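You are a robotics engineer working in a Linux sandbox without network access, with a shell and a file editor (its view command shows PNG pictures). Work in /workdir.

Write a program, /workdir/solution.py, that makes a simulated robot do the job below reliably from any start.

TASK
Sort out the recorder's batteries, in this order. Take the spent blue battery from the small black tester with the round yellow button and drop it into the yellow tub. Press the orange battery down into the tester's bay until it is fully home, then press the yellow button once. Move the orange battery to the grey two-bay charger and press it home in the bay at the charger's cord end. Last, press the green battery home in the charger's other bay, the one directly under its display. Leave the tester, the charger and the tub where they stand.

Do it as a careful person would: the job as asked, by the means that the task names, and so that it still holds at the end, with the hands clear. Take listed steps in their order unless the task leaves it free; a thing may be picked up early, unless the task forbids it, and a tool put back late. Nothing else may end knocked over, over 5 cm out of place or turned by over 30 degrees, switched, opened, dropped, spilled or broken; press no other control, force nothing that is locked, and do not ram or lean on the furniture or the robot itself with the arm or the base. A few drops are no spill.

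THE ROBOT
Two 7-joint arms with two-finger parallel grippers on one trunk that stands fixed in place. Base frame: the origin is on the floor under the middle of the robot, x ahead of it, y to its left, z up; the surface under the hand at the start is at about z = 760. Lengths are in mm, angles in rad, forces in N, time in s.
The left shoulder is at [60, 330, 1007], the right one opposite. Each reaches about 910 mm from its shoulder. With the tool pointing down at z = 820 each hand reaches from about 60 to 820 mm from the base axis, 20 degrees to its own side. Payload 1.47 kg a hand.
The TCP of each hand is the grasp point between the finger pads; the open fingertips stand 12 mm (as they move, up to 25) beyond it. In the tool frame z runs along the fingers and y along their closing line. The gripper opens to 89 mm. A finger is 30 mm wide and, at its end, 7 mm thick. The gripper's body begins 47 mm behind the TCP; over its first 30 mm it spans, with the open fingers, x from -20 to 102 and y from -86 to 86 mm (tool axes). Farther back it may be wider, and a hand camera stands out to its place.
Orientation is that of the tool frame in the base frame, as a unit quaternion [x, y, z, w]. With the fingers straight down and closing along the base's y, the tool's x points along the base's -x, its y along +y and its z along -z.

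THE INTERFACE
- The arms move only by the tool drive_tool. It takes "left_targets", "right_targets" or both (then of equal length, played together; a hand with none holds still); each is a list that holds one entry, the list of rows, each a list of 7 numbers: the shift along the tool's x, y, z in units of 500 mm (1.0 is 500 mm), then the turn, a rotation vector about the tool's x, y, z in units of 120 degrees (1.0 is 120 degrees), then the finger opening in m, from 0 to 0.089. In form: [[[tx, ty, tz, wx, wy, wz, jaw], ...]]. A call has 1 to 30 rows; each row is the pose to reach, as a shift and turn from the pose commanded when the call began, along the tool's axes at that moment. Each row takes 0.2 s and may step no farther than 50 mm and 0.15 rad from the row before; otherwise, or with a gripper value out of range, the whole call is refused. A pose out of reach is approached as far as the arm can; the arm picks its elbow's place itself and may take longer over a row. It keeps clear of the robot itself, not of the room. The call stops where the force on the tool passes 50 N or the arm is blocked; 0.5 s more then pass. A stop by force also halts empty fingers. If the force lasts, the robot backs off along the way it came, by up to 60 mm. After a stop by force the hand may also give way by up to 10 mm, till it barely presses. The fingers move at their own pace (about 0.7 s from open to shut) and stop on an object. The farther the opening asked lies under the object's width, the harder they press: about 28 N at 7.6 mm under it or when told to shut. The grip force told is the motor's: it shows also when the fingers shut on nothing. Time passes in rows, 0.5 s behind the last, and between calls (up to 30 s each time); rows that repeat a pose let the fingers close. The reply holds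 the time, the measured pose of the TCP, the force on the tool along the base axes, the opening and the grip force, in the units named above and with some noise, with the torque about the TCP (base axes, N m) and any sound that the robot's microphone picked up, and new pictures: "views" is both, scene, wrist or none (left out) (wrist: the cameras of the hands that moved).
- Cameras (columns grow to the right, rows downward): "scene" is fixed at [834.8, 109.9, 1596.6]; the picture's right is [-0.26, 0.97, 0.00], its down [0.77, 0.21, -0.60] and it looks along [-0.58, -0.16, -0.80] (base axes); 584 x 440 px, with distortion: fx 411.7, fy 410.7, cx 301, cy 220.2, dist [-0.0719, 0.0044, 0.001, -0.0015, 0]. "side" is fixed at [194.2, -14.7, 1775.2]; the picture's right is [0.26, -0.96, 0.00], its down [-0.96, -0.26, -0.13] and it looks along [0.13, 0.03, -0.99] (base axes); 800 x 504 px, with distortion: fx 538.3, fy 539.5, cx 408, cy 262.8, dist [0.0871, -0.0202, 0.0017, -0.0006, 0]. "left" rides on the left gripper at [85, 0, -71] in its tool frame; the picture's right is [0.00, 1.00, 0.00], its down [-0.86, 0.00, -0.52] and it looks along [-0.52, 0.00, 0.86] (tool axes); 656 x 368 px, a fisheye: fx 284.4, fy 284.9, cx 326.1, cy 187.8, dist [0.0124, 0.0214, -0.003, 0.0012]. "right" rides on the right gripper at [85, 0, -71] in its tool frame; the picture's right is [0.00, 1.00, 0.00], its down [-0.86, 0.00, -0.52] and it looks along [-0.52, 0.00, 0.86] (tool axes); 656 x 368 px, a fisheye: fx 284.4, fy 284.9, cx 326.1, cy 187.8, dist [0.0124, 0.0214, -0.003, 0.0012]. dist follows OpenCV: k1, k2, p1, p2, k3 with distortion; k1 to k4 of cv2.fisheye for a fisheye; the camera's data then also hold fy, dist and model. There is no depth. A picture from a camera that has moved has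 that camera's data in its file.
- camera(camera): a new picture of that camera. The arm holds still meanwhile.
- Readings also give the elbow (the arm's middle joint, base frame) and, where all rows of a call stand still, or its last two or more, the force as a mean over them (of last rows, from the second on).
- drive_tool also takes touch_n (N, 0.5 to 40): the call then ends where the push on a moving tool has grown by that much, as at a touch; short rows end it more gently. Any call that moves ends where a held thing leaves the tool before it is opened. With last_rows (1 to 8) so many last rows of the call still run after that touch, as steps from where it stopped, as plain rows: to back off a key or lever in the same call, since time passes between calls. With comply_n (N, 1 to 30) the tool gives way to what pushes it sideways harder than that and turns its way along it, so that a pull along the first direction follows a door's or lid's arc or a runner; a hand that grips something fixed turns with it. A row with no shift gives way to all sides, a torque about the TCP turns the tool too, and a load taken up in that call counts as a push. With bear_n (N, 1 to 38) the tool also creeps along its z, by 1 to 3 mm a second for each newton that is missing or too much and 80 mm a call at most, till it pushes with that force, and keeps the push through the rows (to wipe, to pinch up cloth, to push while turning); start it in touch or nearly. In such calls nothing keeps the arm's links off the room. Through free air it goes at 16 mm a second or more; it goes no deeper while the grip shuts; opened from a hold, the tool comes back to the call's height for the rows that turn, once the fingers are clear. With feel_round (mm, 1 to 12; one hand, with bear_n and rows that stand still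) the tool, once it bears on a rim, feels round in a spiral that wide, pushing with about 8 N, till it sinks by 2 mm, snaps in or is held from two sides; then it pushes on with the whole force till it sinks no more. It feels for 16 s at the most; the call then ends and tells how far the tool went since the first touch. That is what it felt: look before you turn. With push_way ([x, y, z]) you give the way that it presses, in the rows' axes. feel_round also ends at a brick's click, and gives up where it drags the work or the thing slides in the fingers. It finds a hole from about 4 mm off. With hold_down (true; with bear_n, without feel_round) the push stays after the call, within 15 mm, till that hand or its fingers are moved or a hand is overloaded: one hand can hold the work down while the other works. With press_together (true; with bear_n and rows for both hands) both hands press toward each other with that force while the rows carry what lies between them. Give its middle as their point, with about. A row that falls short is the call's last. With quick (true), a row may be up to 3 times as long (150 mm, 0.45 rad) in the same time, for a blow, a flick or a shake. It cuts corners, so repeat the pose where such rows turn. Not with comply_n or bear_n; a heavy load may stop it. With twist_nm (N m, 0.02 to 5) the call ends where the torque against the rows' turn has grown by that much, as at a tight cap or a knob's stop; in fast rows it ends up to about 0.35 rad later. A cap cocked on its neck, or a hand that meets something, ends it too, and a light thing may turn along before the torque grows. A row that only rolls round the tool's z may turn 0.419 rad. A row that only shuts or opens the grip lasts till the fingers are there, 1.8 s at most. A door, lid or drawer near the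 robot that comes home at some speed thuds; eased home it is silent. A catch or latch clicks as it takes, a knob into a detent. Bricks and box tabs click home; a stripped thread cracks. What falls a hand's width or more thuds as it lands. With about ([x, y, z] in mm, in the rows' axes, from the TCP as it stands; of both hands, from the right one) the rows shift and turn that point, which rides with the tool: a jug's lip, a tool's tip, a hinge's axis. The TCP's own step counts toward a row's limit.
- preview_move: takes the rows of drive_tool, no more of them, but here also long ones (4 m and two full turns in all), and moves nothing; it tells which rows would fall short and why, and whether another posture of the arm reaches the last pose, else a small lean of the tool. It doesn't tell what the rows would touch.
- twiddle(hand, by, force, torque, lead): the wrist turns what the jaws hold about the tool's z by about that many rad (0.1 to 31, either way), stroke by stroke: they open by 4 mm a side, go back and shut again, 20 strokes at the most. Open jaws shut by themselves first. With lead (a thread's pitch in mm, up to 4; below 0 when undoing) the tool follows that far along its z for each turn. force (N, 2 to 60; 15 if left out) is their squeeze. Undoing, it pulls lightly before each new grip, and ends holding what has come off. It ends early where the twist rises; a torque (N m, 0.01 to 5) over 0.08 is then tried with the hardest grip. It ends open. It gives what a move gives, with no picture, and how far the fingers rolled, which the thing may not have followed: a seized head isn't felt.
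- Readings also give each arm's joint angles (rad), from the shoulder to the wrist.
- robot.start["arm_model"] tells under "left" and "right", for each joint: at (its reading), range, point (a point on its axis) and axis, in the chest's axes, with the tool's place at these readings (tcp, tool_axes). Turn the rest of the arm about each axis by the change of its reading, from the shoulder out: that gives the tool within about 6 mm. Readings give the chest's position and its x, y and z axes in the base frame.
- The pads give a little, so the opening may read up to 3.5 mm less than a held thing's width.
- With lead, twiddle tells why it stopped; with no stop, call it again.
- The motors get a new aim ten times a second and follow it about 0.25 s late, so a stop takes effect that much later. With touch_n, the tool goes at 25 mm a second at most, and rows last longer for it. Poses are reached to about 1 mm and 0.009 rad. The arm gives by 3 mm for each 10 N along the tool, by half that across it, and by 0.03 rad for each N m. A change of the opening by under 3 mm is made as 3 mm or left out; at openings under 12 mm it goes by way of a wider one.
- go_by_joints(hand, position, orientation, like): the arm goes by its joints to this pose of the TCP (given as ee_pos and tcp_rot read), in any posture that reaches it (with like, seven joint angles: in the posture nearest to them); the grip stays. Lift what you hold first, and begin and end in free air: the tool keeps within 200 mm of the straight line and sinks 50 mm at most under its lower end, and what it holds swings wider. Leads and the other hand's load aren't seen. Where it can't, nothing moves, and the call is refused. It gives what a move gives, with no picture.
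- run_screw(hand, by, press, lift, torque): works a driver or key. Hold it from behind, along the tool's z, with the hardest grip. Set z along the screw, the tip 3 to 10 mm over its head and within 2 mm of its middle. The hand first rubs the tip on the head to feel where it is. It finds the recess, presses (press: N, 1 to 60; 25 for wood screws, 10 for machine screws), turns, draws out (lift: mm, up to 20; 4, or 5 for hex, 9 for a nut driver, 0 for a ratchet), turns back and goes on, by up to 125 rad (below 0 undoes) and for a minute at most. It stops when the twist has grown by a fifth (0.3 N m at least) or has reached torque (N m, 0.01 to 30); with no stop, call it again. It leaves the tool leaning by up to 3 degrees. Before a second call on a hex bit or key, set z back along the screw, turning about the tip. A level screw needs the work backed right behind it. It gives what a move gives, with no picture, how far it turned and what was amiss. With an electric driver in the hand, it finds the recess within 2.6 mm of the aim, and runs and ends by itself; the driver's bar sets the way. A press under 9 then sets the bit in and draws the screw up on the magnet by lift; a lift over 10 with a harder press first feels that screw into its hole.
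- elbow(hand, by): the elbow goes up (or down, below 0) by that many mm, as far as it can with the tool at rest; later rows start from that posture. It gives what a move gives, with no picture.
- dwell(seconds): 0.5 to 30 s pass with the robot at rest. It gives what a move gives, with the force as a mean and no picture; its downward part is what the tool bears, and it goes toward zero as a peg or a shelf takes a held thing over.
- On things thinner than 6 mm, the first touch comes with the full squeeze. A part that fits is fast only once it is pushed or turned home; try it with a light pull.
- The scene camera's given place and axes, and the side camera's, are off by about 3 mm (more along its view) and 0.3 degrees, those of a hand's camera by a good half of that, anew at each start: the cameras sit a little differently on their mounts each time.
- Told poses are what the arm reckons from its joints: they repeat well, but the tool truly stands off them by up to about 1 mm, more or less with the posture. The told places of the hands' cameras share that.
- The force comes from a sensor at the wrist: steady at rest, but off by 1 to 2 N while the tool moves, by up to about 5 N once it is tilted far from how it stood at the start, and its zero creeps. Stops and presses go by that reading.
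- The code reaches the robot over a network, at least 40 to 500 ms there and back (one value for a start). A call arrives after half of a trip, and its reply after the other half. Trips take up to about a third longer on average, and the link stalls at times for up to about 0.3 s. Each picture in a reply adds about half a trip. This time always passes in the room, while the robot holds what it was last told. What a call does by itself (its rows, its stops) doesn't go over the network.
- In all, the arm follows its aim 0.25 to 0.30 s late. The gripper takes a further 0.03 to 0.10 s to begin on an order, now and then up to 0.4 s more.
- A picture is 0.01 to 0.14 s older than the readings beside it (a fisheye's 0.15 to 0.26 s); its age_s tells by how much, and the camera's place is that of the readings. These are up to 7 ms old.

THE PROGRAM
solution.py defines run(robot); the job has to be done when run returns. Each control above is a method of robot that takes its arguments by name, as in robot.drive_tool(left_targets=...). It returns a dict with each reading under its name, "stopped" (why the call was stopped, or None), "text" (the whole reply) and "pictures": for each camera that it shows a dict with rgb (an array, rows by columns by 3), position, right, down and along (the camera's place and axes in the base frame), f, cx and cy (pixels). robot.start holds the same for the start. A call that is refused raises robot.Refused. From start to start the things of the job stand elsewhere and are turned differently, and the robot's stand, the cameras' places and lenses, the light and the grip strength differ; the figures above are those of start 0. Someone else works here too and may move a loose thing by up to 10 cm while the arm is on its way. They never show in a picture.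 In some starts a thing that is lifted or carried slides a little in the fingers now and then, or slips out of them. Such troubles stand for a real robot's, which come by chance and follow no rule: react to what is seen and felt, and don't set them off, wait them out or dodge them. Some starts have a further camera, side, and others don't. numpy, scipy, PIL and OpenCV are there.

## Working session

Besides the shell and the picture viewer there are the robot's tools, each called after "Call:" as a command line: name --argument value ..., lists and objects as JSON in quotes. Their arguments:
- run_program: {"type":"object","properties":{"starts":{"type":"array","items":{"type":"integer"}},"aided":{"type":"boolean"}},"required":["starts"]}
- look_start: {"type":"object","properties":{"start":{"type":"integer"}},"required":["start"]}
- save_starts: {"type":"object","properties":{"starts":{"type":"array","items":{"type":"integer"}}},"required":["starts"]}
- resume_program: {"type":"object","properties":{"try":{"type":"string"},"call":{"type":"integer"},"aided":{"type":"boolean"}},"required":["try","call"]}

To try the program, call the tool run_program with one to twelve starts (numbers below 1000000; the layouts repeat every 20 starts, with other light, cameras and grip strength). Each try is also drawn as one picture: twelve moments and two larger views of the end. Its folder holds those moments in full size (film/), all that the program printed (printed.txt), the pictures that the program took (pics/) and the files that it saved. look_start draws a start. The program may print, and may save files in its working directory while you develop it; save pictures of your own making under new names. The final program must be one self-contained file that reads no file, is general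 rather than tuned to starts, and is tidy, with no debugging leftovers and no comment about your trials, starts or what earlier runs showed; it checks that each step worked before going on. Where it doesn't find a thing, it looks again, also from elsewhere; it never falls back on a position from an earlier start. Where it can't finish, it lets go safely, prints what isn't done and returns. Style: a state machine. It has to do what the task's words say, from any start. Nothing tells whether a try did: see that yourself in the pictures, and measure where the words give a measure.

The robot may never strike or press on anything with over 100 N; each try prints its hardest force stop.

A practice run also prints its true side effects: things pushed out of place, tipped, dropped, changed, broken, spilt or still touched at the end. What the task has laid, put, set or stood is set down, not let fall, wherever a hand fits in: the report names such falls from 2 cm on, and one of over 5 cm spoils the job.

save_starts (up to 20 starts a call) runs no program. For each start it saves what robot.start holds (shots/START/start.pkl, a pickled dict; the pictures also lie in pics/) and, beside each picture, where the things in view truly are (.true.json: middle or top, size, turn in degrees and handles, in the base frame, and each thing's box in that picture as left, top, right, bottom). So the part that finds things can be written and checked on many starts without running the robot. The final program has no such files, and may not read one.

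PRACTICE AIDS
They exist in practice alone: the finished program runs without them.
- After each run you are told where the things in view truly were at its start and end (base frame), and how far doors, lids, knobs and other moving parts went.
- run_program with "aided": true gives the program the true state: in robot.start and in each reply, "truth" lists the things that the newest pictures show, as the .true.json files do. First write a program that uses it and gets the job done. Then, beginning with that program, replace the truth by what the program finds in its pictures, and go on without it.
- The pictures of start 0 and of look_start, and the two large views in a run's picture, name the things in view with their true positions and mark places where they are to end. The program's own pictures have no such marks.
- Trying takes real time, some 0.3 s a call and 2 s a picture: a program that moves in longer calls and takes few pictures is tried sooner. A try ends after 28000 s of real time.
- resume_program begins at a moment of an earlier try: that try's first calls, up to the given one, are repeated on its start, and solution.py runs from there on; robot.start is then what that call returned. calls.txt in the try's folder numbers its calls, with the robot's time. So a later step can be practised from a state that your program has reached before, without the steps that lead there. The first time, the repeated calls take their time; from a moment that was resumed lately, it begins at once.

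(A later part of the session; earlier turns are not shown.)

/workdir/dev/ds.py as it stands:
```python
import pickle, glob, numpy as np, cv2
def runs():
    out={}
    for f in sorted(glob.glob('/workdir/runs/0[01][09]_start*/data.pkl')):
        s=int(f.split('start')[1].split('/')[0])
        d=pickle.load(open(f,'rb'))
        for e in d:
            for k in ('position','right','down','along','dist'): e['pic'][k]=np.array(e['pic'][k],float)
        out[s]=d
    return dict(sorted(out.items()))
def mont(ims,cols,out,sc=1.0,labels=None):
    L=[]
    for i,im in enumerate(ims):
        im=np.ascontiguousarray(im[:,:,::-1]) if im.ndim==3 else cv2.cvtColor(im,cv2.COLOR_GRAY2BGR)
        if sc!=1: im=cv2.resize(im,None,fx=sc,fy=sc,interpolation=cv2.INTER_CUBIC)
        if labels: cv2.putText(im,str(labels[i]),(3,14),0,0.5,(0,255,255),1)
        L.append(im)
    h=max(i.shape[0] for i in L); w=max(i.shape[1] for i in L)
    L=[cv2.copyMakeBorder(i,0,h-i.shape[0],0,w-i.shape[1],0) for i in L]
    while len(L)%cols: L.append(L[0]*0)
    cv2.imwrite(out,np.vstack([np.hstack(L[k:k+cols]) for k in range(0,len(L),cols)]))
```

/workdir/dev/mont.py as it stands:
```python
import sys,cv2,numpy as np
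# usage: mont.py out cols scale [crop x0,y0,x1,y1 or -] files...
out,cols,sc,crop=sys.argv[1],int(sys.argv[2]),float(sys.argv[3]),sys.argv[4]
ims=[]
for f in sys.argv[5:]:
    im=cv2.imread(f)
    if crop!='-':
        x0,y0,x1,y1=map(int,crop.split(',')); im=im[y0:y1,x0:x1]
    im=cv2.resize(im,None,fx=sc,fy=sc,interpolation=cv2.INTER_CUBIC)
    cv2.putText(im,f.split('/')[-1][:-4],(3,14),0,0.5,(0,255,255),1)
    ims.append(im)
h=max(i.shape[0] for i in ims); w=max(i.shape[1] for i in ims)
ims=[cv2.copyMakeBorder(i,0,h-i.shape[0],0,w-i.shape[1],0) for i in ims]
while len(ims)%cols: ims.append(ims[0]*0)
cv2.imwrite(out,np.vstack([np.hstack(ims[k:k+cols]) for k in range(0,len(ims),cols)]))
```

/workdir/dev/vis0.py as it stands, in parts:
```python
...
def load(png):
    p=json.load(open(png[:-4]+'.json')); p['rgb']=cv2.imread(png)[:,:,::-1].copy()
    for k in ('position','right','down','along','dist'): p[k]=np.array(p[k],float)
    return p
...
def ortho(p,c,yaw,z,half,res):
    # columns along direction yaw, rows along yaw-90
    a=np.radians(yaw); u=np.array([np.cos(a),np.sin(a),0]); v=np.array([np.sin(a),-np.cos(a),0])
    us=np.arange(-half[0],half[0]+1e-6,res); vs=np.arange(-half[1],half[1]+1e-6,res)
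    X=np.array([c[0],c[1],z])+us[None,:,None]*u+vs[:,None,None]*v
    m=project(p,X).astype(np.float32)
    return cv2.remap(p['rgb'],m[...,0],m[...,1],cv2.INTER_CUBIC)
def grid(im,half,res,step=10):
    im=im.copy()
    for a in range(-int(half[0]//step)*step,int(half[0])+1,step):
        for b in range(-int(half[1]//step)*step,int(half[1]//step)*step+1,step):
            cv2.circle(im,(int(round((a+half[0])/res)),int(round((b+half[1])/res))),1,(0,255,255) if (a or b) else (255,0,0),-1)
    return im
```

View /workdir/v/a.png

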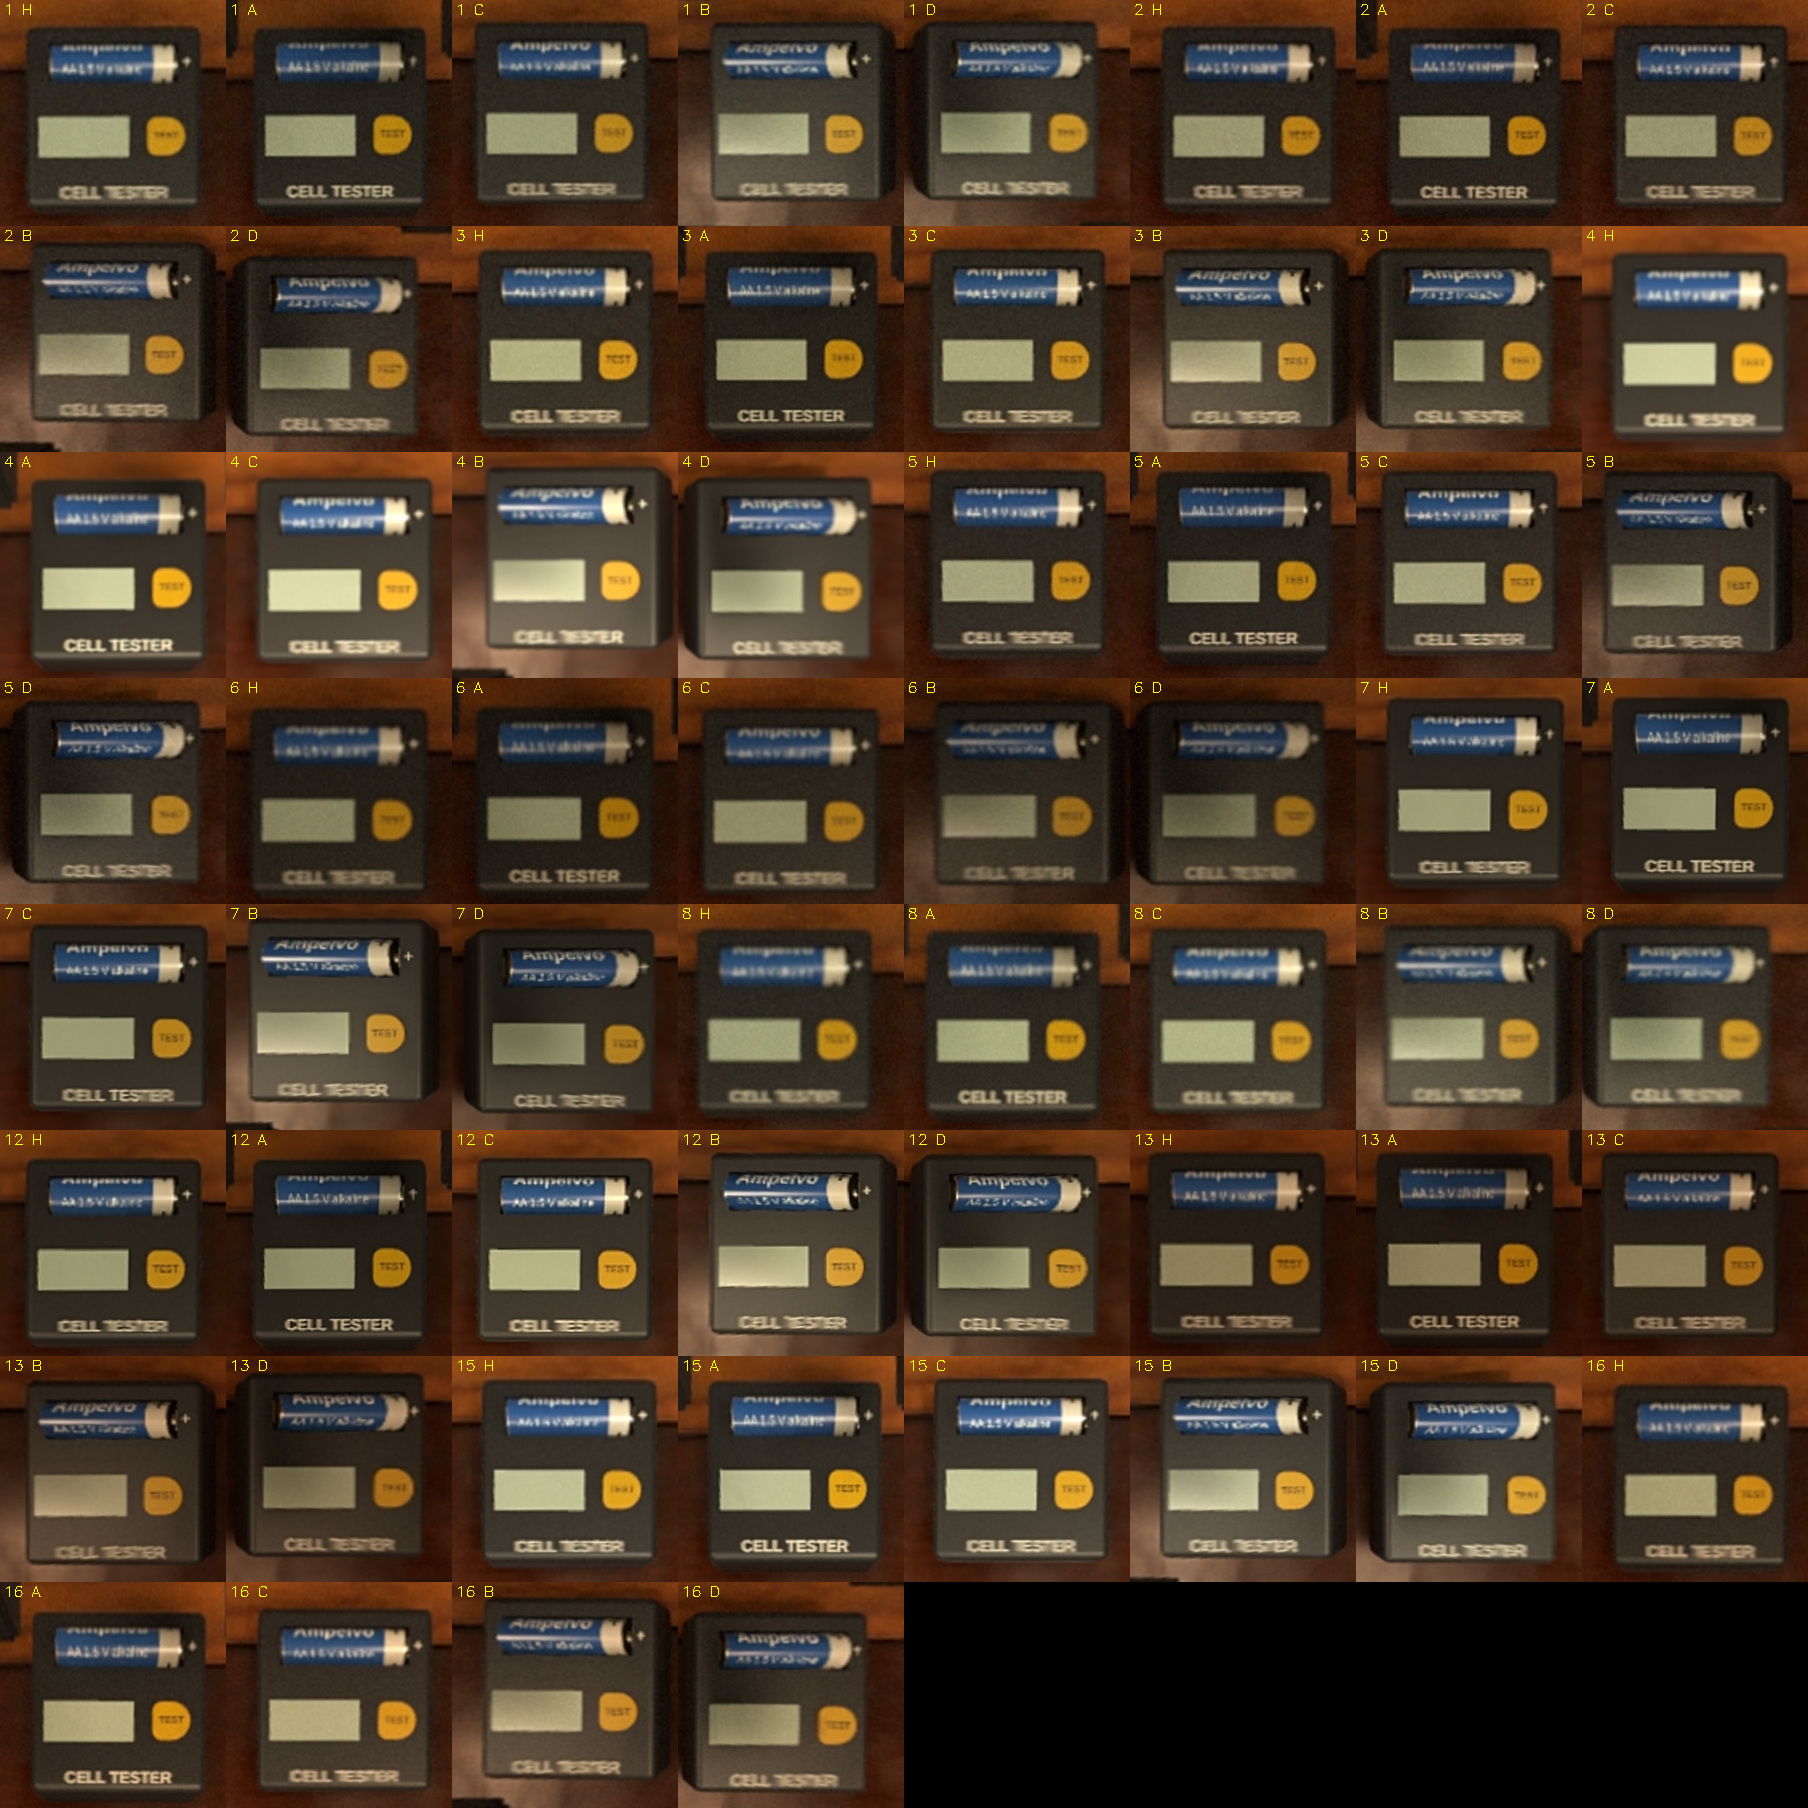

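View /workdir/v/b.png

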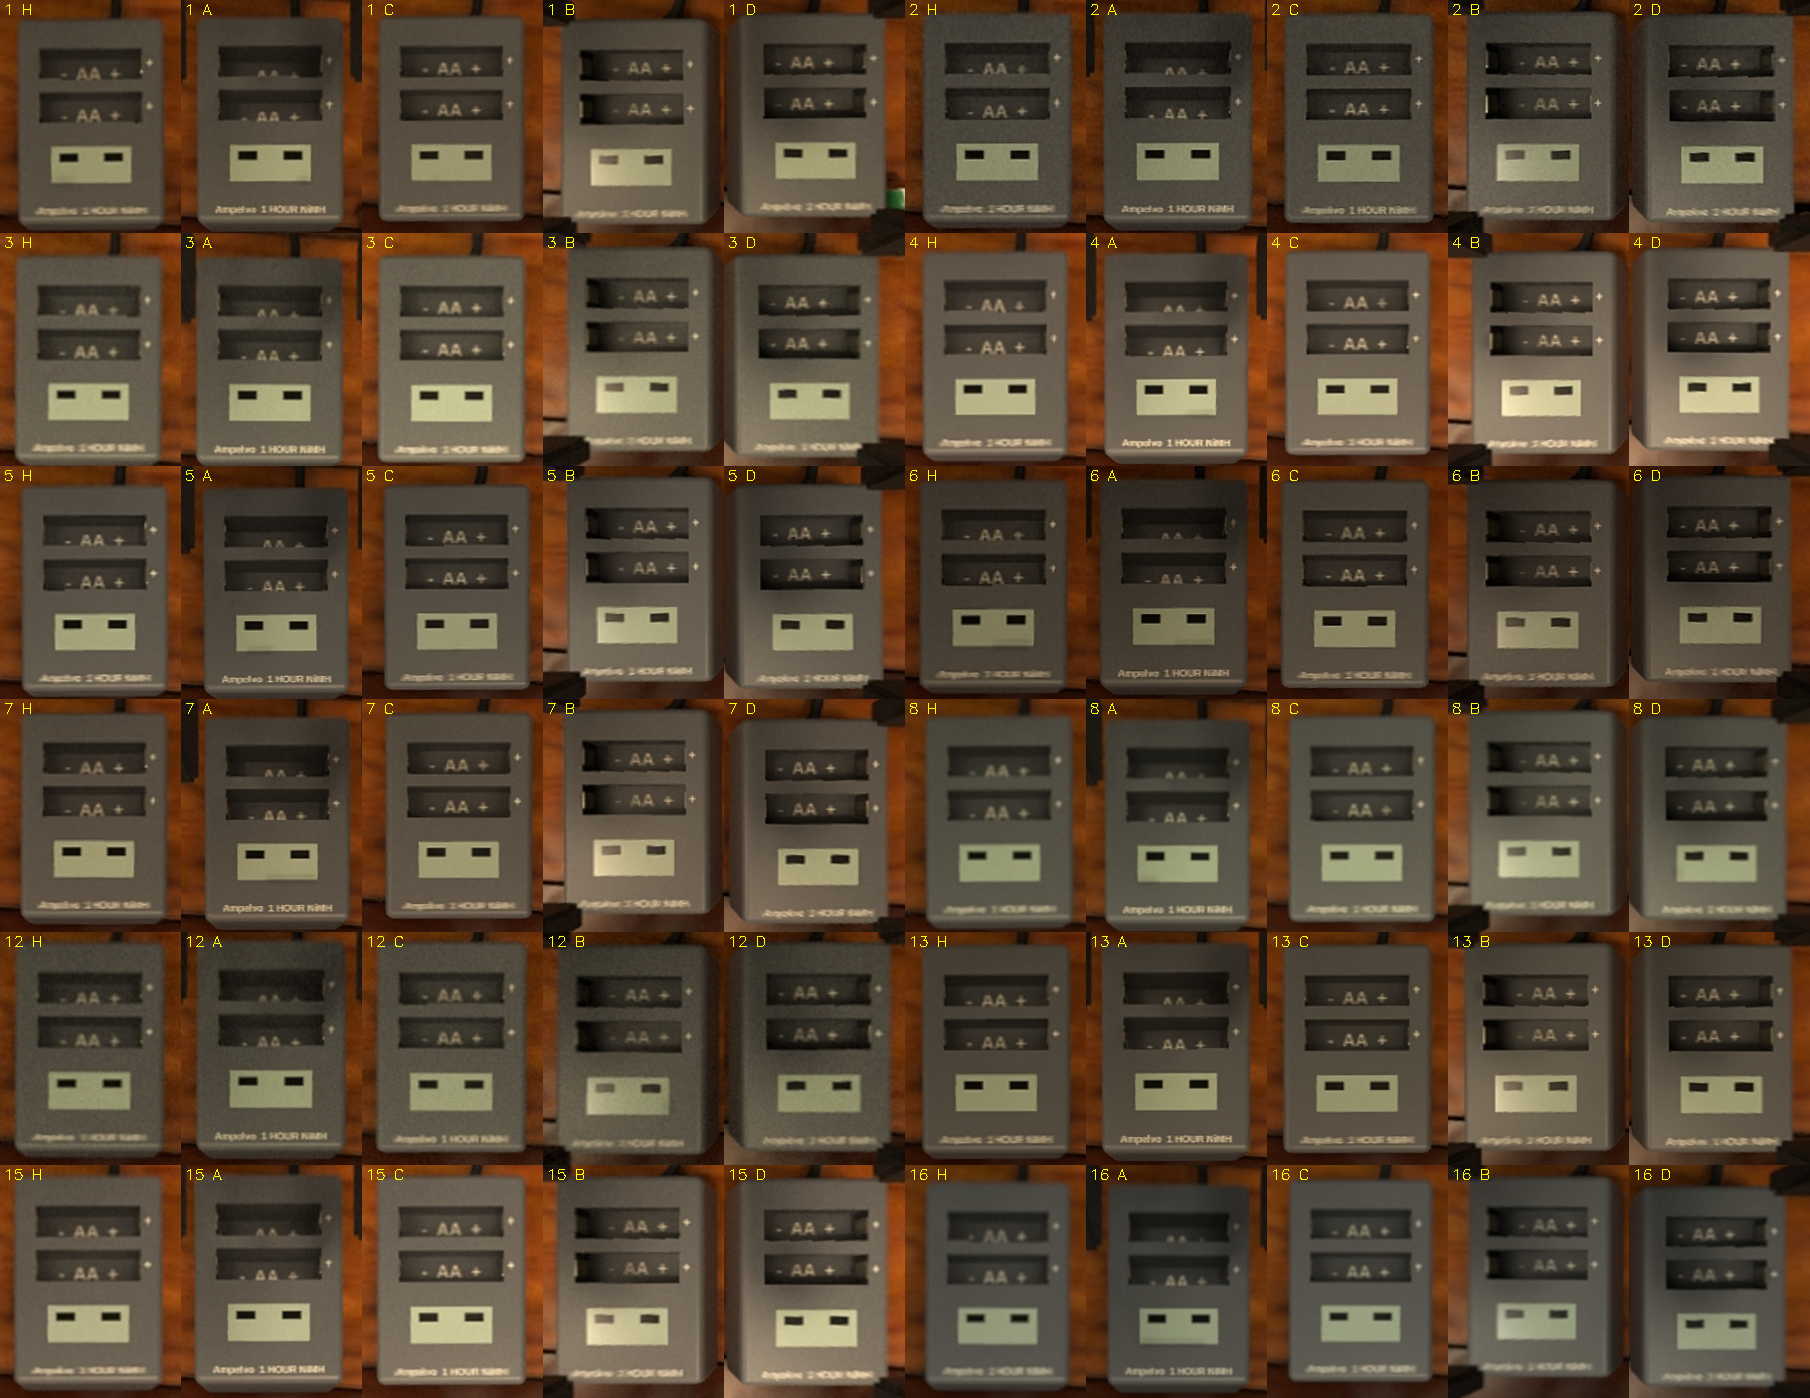

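```bash
cd /workdir/dev && python -c "
from ds import *
from vis0 import *
D=runs()
ims=[];lab=[]
for s,d in D.items():
    for n,tags in (('orange',(1,9,10)),('green',(0,11,12))):
        for i in tags:
            e=d[i]; t=e['known'][n]
            im=ortho(e['pic'],t['centre'],t['yaw'],767.2,(45,22),0.3)
            ims.append(im);lab.append(f'{s} '+e['tag'])
mont(ims,6,'../v/a.png',1.0,lab)
ims=[];lab=[]
for s,d in D.items():
    for i in (0,1):
        ims.append(d[i]['pic']['rgb']); lab.append(s)
mont(ims,4,'../v/b.png',0.7,lab)
"; python -c "
import pickle
s=pickle.load(open('/workdir/shots/0/start.pkl','rb'))
print(s['arm_model']['right'])"
```

```text
{'at': [1.13534, -0.52849, -0.43459, 1.95756, -0.21555, 1.66958, -2.40873], 'range': [[-3.05433, 3.05433], [-2.02458, 2.05949], [-3.05433, 3.05433], [-0.05236, 3.15905], [-3.05433, 3.05433], [-1.65806, 3.10669], [-3.05433, 3.05433]], 'point': [[60.0, -330.0, 0.0], [60.0, -330.0, 0.0], [-2.3, -463.9, 253.0], [35.1, -436.0, 277.0], [294.0, -225.2, 385.9], [294.0, -225.2, 385.9], [350.5, -174.5, 288.8]], 'axis': [[0.0, 0.0, 1.0], [-0.9067, 0.4219, 0.0], [-0.2127, -0.4571, 0.8636], [-0.669, 0.7123, 0.2122], [0.7398, 0.6657, 0.0978], [-0.6689, 0.7434, -0.0006], [-0.0002, -0.001, -1.0]], 'slides': [False, False, False, False, False, False, False], 'tcp': [350.4, -174.6, 139.0], 'tool_axes': [[-1.0, 0.0001, 0.0002], [0.0001, 1.0, -0.001], [-0.0002, -0.001, -1.0]]}
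```

View /workdir/v/a.png

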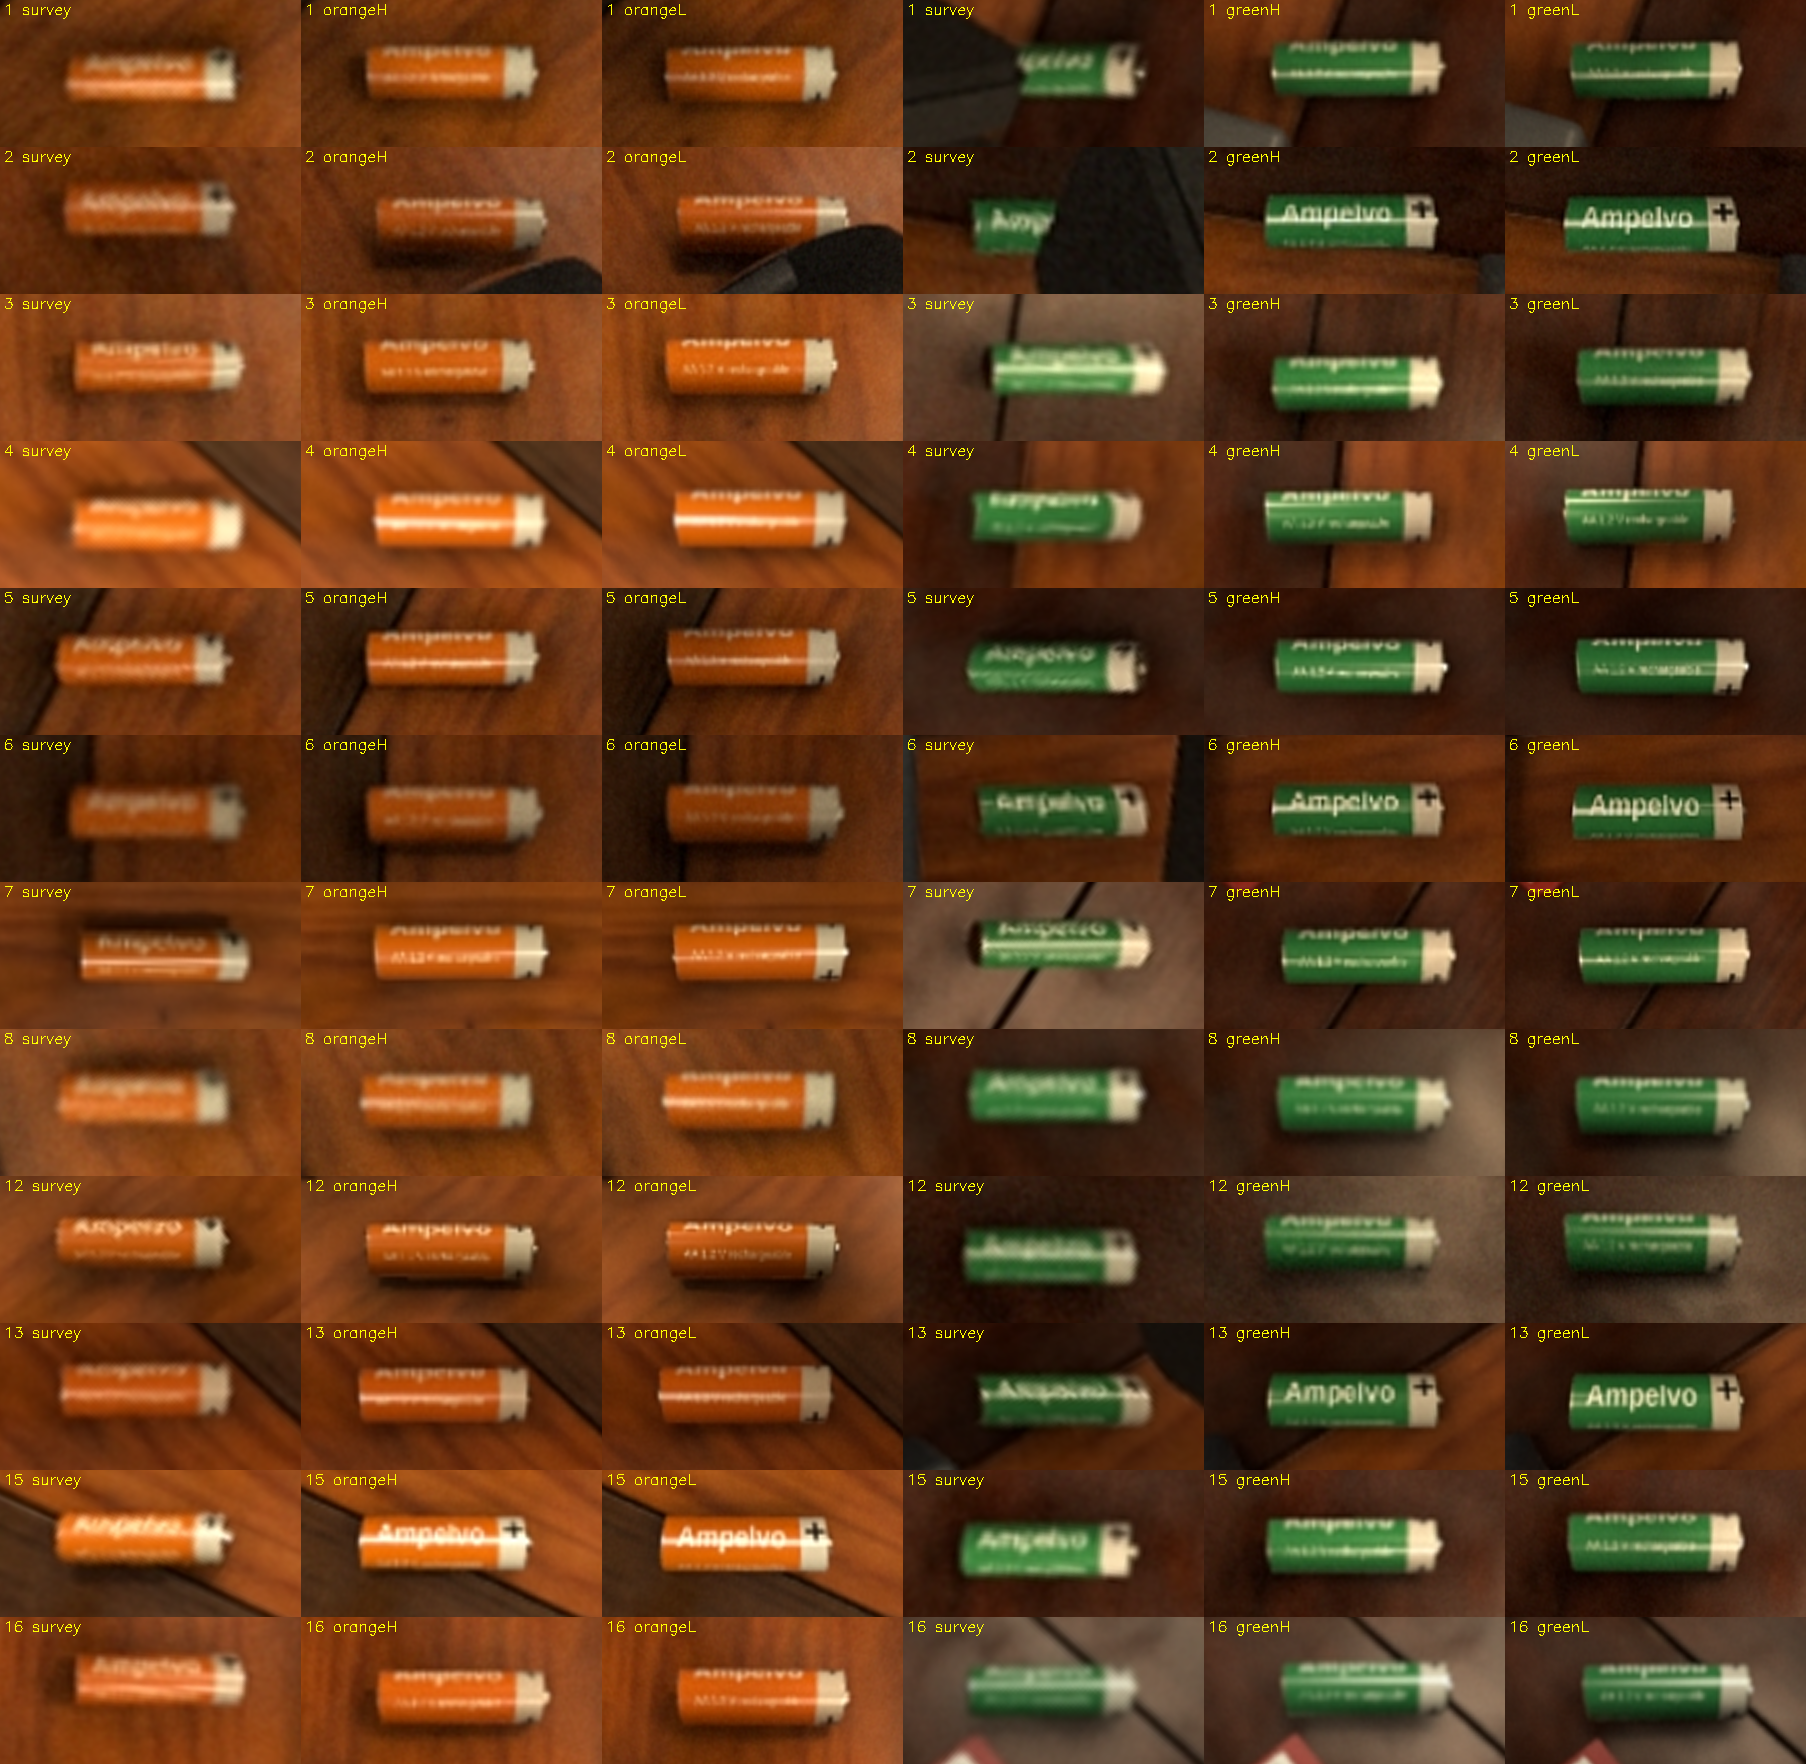

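View /workdir/v/b.png

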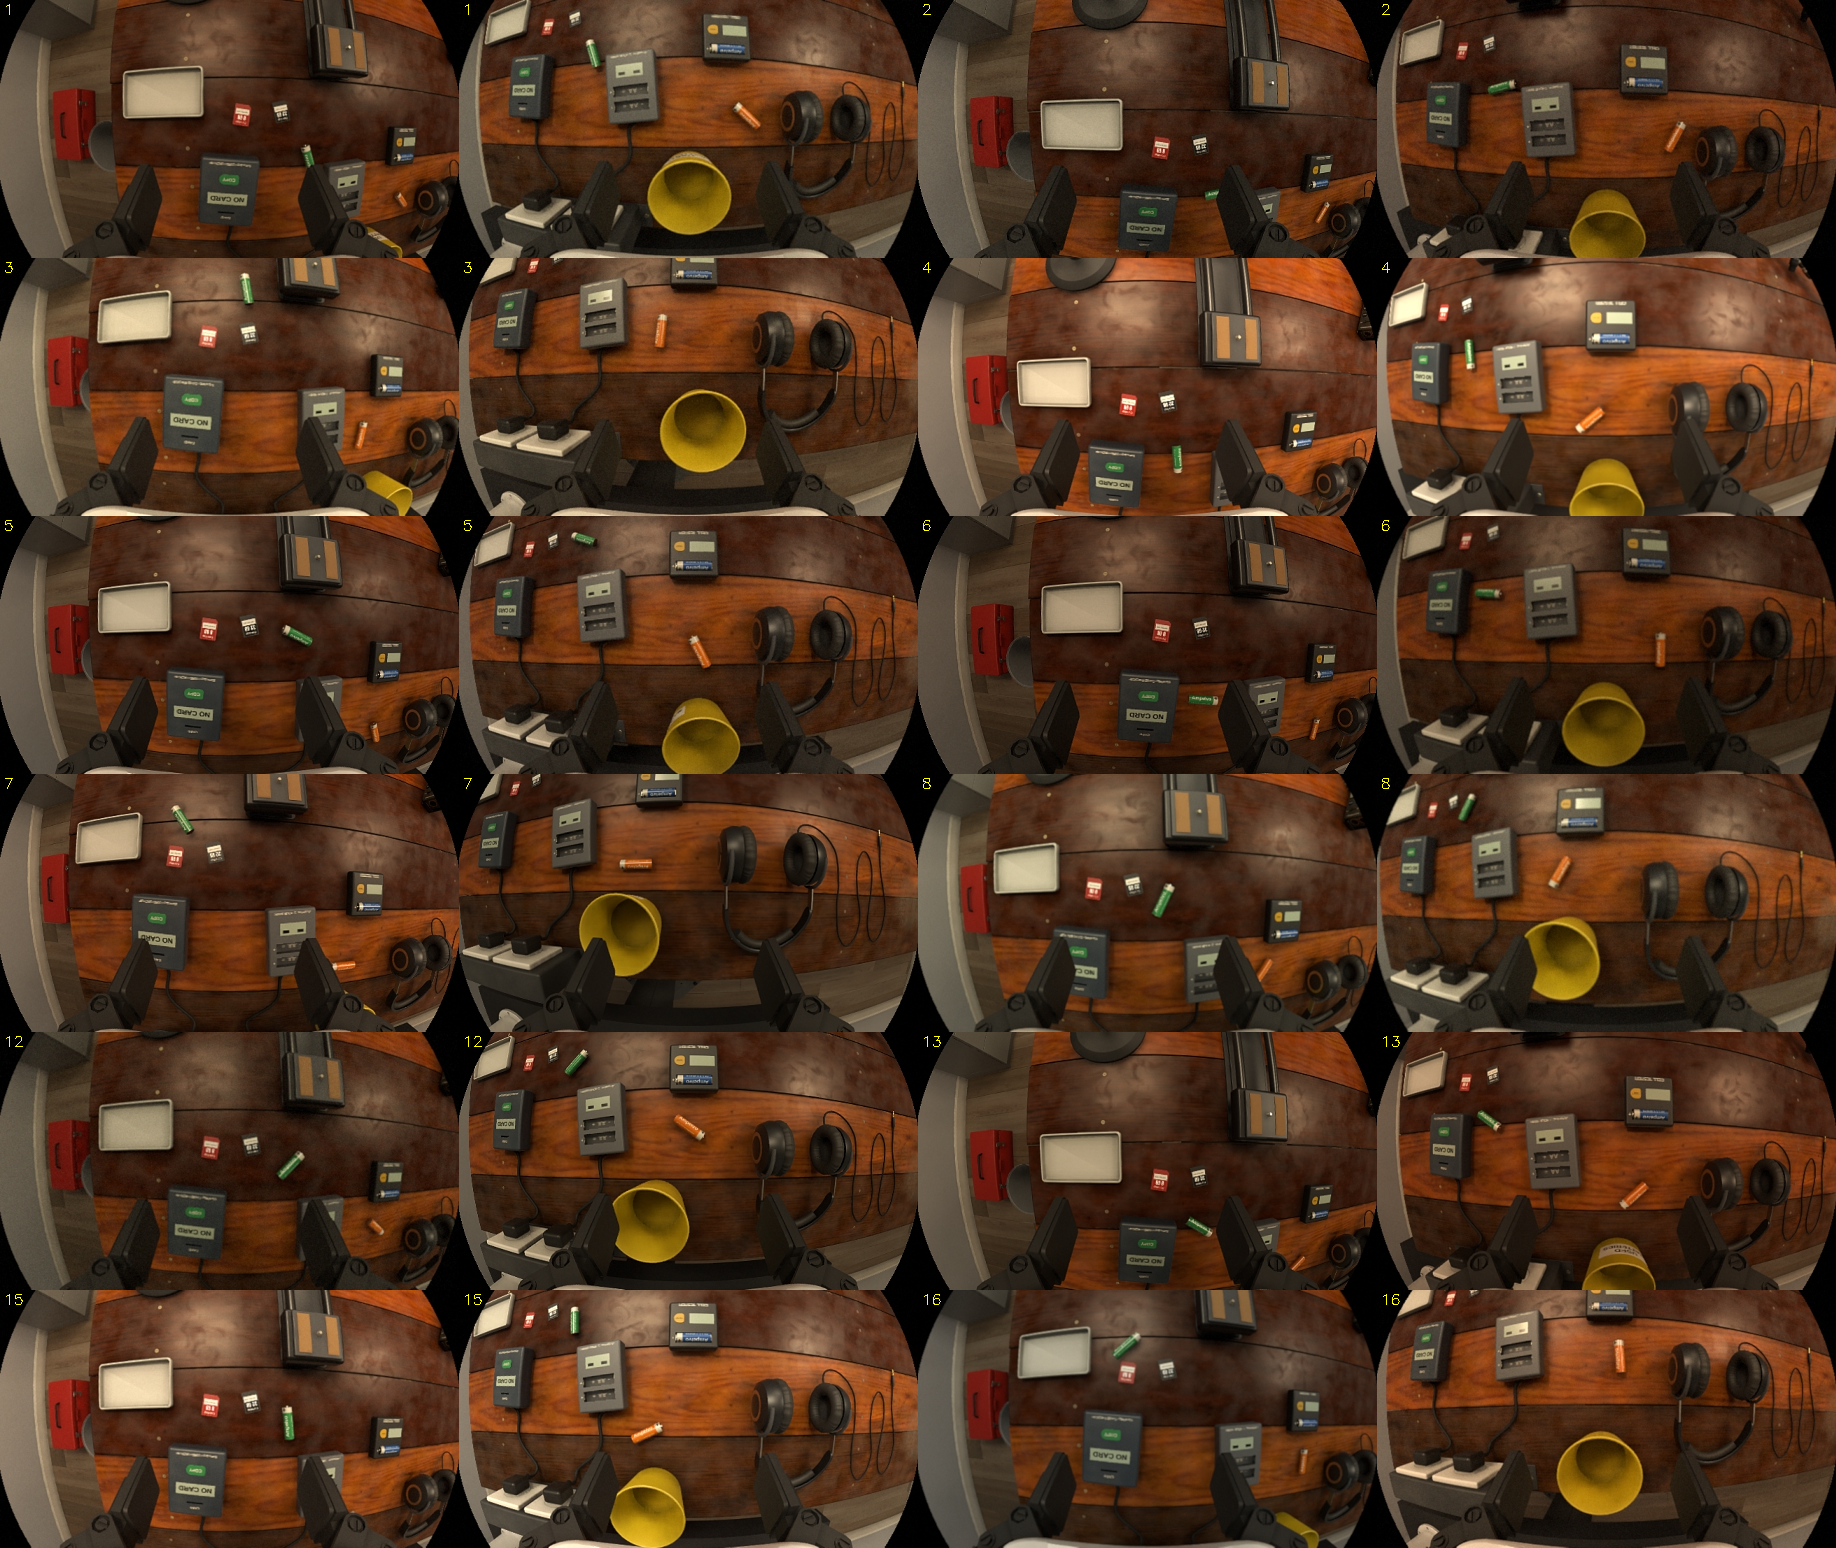

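```bash
cd /workdir && ls runs/00{3,5,7,8}_start0/pics | grep png | tr '\n' ' '; python dev/mont.py v/a.png 4 1.4 170,60,490,330 runs/005_start0/pics/*_right.png runs/007_start0/pics/*_right.png runs/008_start0/pics/*_left.png runs/003_start0/pics/*_right.png; python -c "
import cv2; print(cv2.imread('v/a.png').shape)"
```

```text
000_left.png 000_right.png 000_scene.png 000_side.png 018_left.png 024_left.png 028_right.png 032_left.png 033_right.png 038_left.png 039_right.png 050_left.png 051_right.png 054_left.png 055_right.png 000_left.png 000_right.png 000_scene.png 000_side.png 013_right.png 016_right.png 022_right.png 024_right.png 027_right.png 030_right.png 033_right.png 050_right.png 037_right.png 040_right.png 044_right.png 062_right.png 064_right.png 066_right.png 072_right.png 074_right.png 077_right.png 079_right.png 081_right.png 084_right.png 086_right.png 088_right.png 102_right.png 103_right.png 106_right.png 110_right.png 112_right.png 115_right.png 120_right.png 123_right.png 129_left.png 132_left.png 136_left.png 140_left.png 142_left.png 145_left.png 150_left.png 152_left.png (3780, 1792, 3)
```

View /workdir/v/a.png

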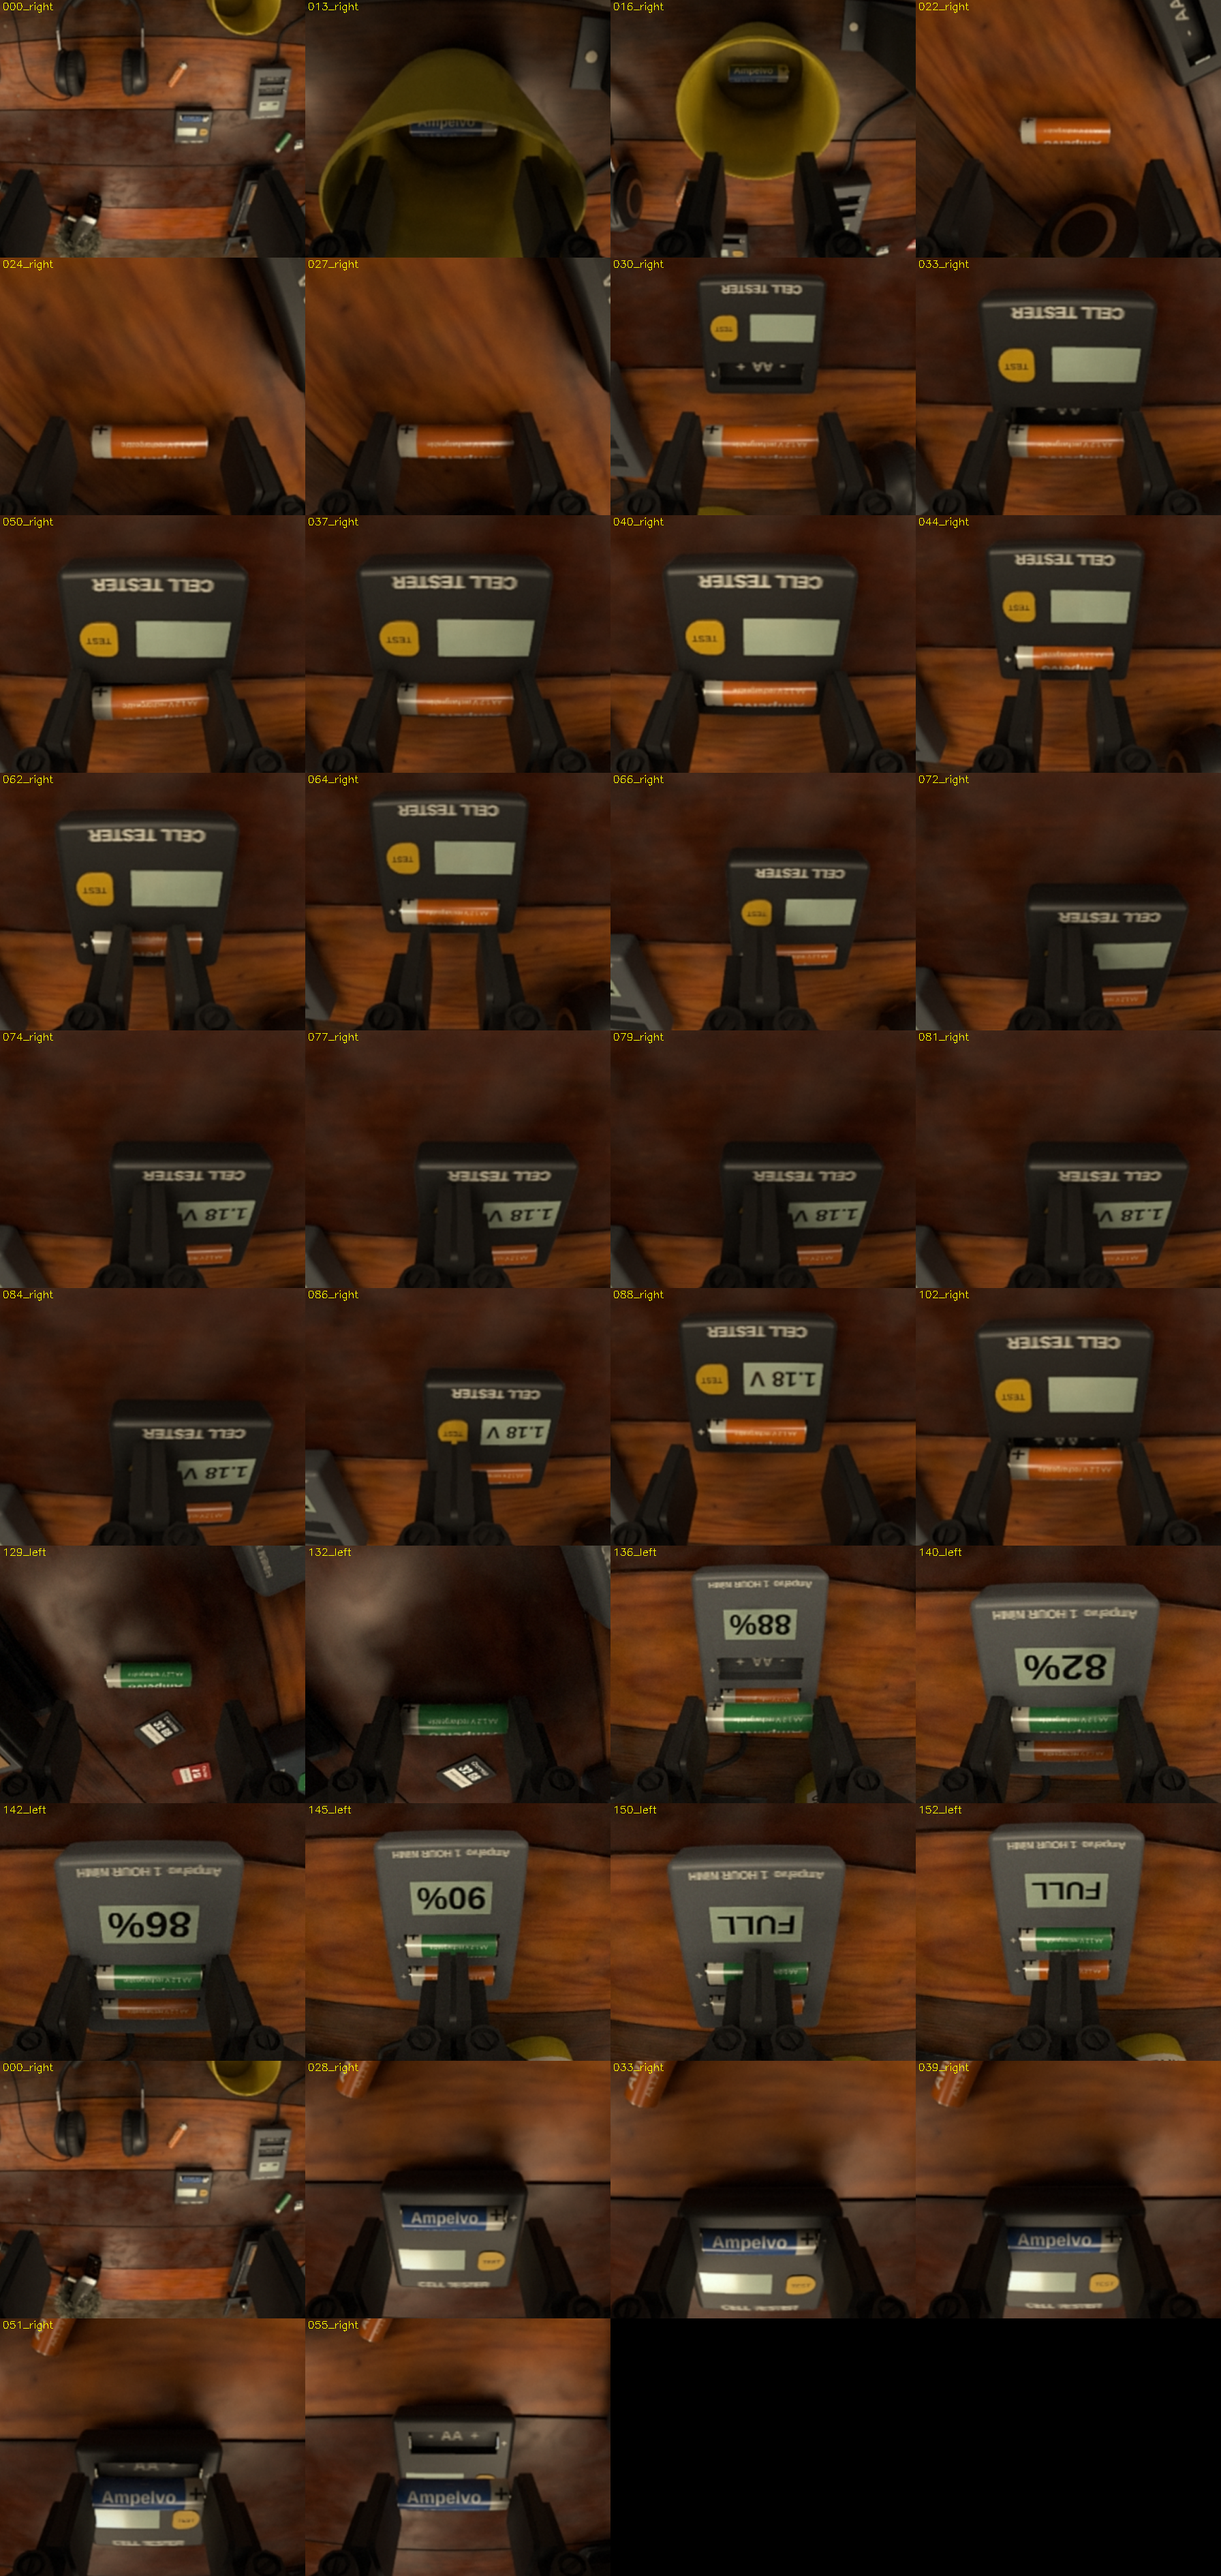

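```bash
cd /workdir/dev && python -c "
from ds import *
from vis0 import *
D=runs()
print({k:v for k,v in D[1][2]['pic'].items() if k!='rgb'})
print(D[1][2]['pos'],D[1][2]['rot'])
# mean aligned orthos
def align(ims):
    ref=ims[0].astype(np.float32); 
    for it in range(2):
        out=[]
        for im in ims:
            im=im.astype(np.float32)
            W=np.eye(2,3,dtype=np.float32)
            a=cv2.GaussianBlur(ref[...,1],(0,0),6); b=cv2.GaussianBlur(im[...,1],(0,0),6)
            try:
                _,W=cv2.findTransformECC(a,b,W,cv2.MOTION_AFFINE,(3,100,1e-6),None,1)
            except Exception as e: continue
            out.append((cv2.warpAffine(im,W,im.shape[1::-1],flags=cv2.INTER_LINEAR|cv2.WARP_INVERSE_MAP),W))
        ref=np.mean([o[0] for o in out],0)
        Wm=np.mean([o[1] for o in out],0)
        ref=cv2.warpAffine(ref,Wm,ref.shape[1::-1])
    return ref
T=[];C=[];Dr=[]
for s,d in D.items():
    for e in d:
        if e['tag'] in ('testerH','testerC','testerA'):
            t=e['known']['tester bay']['top']
            T.append(ortho(e['pic'],(t[0]+21,t[1]),90,780.8,(45,45),0.125))
        if e['tag'] in ('chargerH','chargerC'):
            t=d[-1]['known']['battery charger']['centre']
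            C.append(ortho(e['pic'],t,94,787,(45,60),0.125))
    e=d[0]; t=d[-1]['known']['card backup drive']
    Dr.append(ortho(e['pic'],t['centre'],t['yaw'],792,(50,60),0.25))
f=lambda a,h,r: grid((np.clip(a*1.4,0,255)).astype(np.uint8),h,r,5)
mont([f(align(T),(45,45),0.125),f(align(C),(45,60),0.125),f(Dr[2].astype(float),(50,60),0.25)],3,'../v/a.png')
"
```

```text
{'position': array([ 604.6, -190.6,  951.3]), 'right': array([-0.0012, -1.    , -0.0024]), 'down': array([-8.554e-01, -2.000e-04,  5.180e-01]), 'along': array([-0.518 ,  0.0026, -0.8554]), 'f': 284.4, 'cx': 326.1, 'cy': 187.8, 'fy': 284.9, 'dist': array([ 0.0124,  0.0214, -0.003 ,  0.0012]), 'model': 'fisheye', 'age_s': 0.244}
[ 520.1 -190.3  880.4] [[ 0.99999    -0.00200399 -0.00399798]
 [-0.00199599 -0.999996    0.00200399]
 [-0.00400198 -0.00199599 -0.99999   ]]
```

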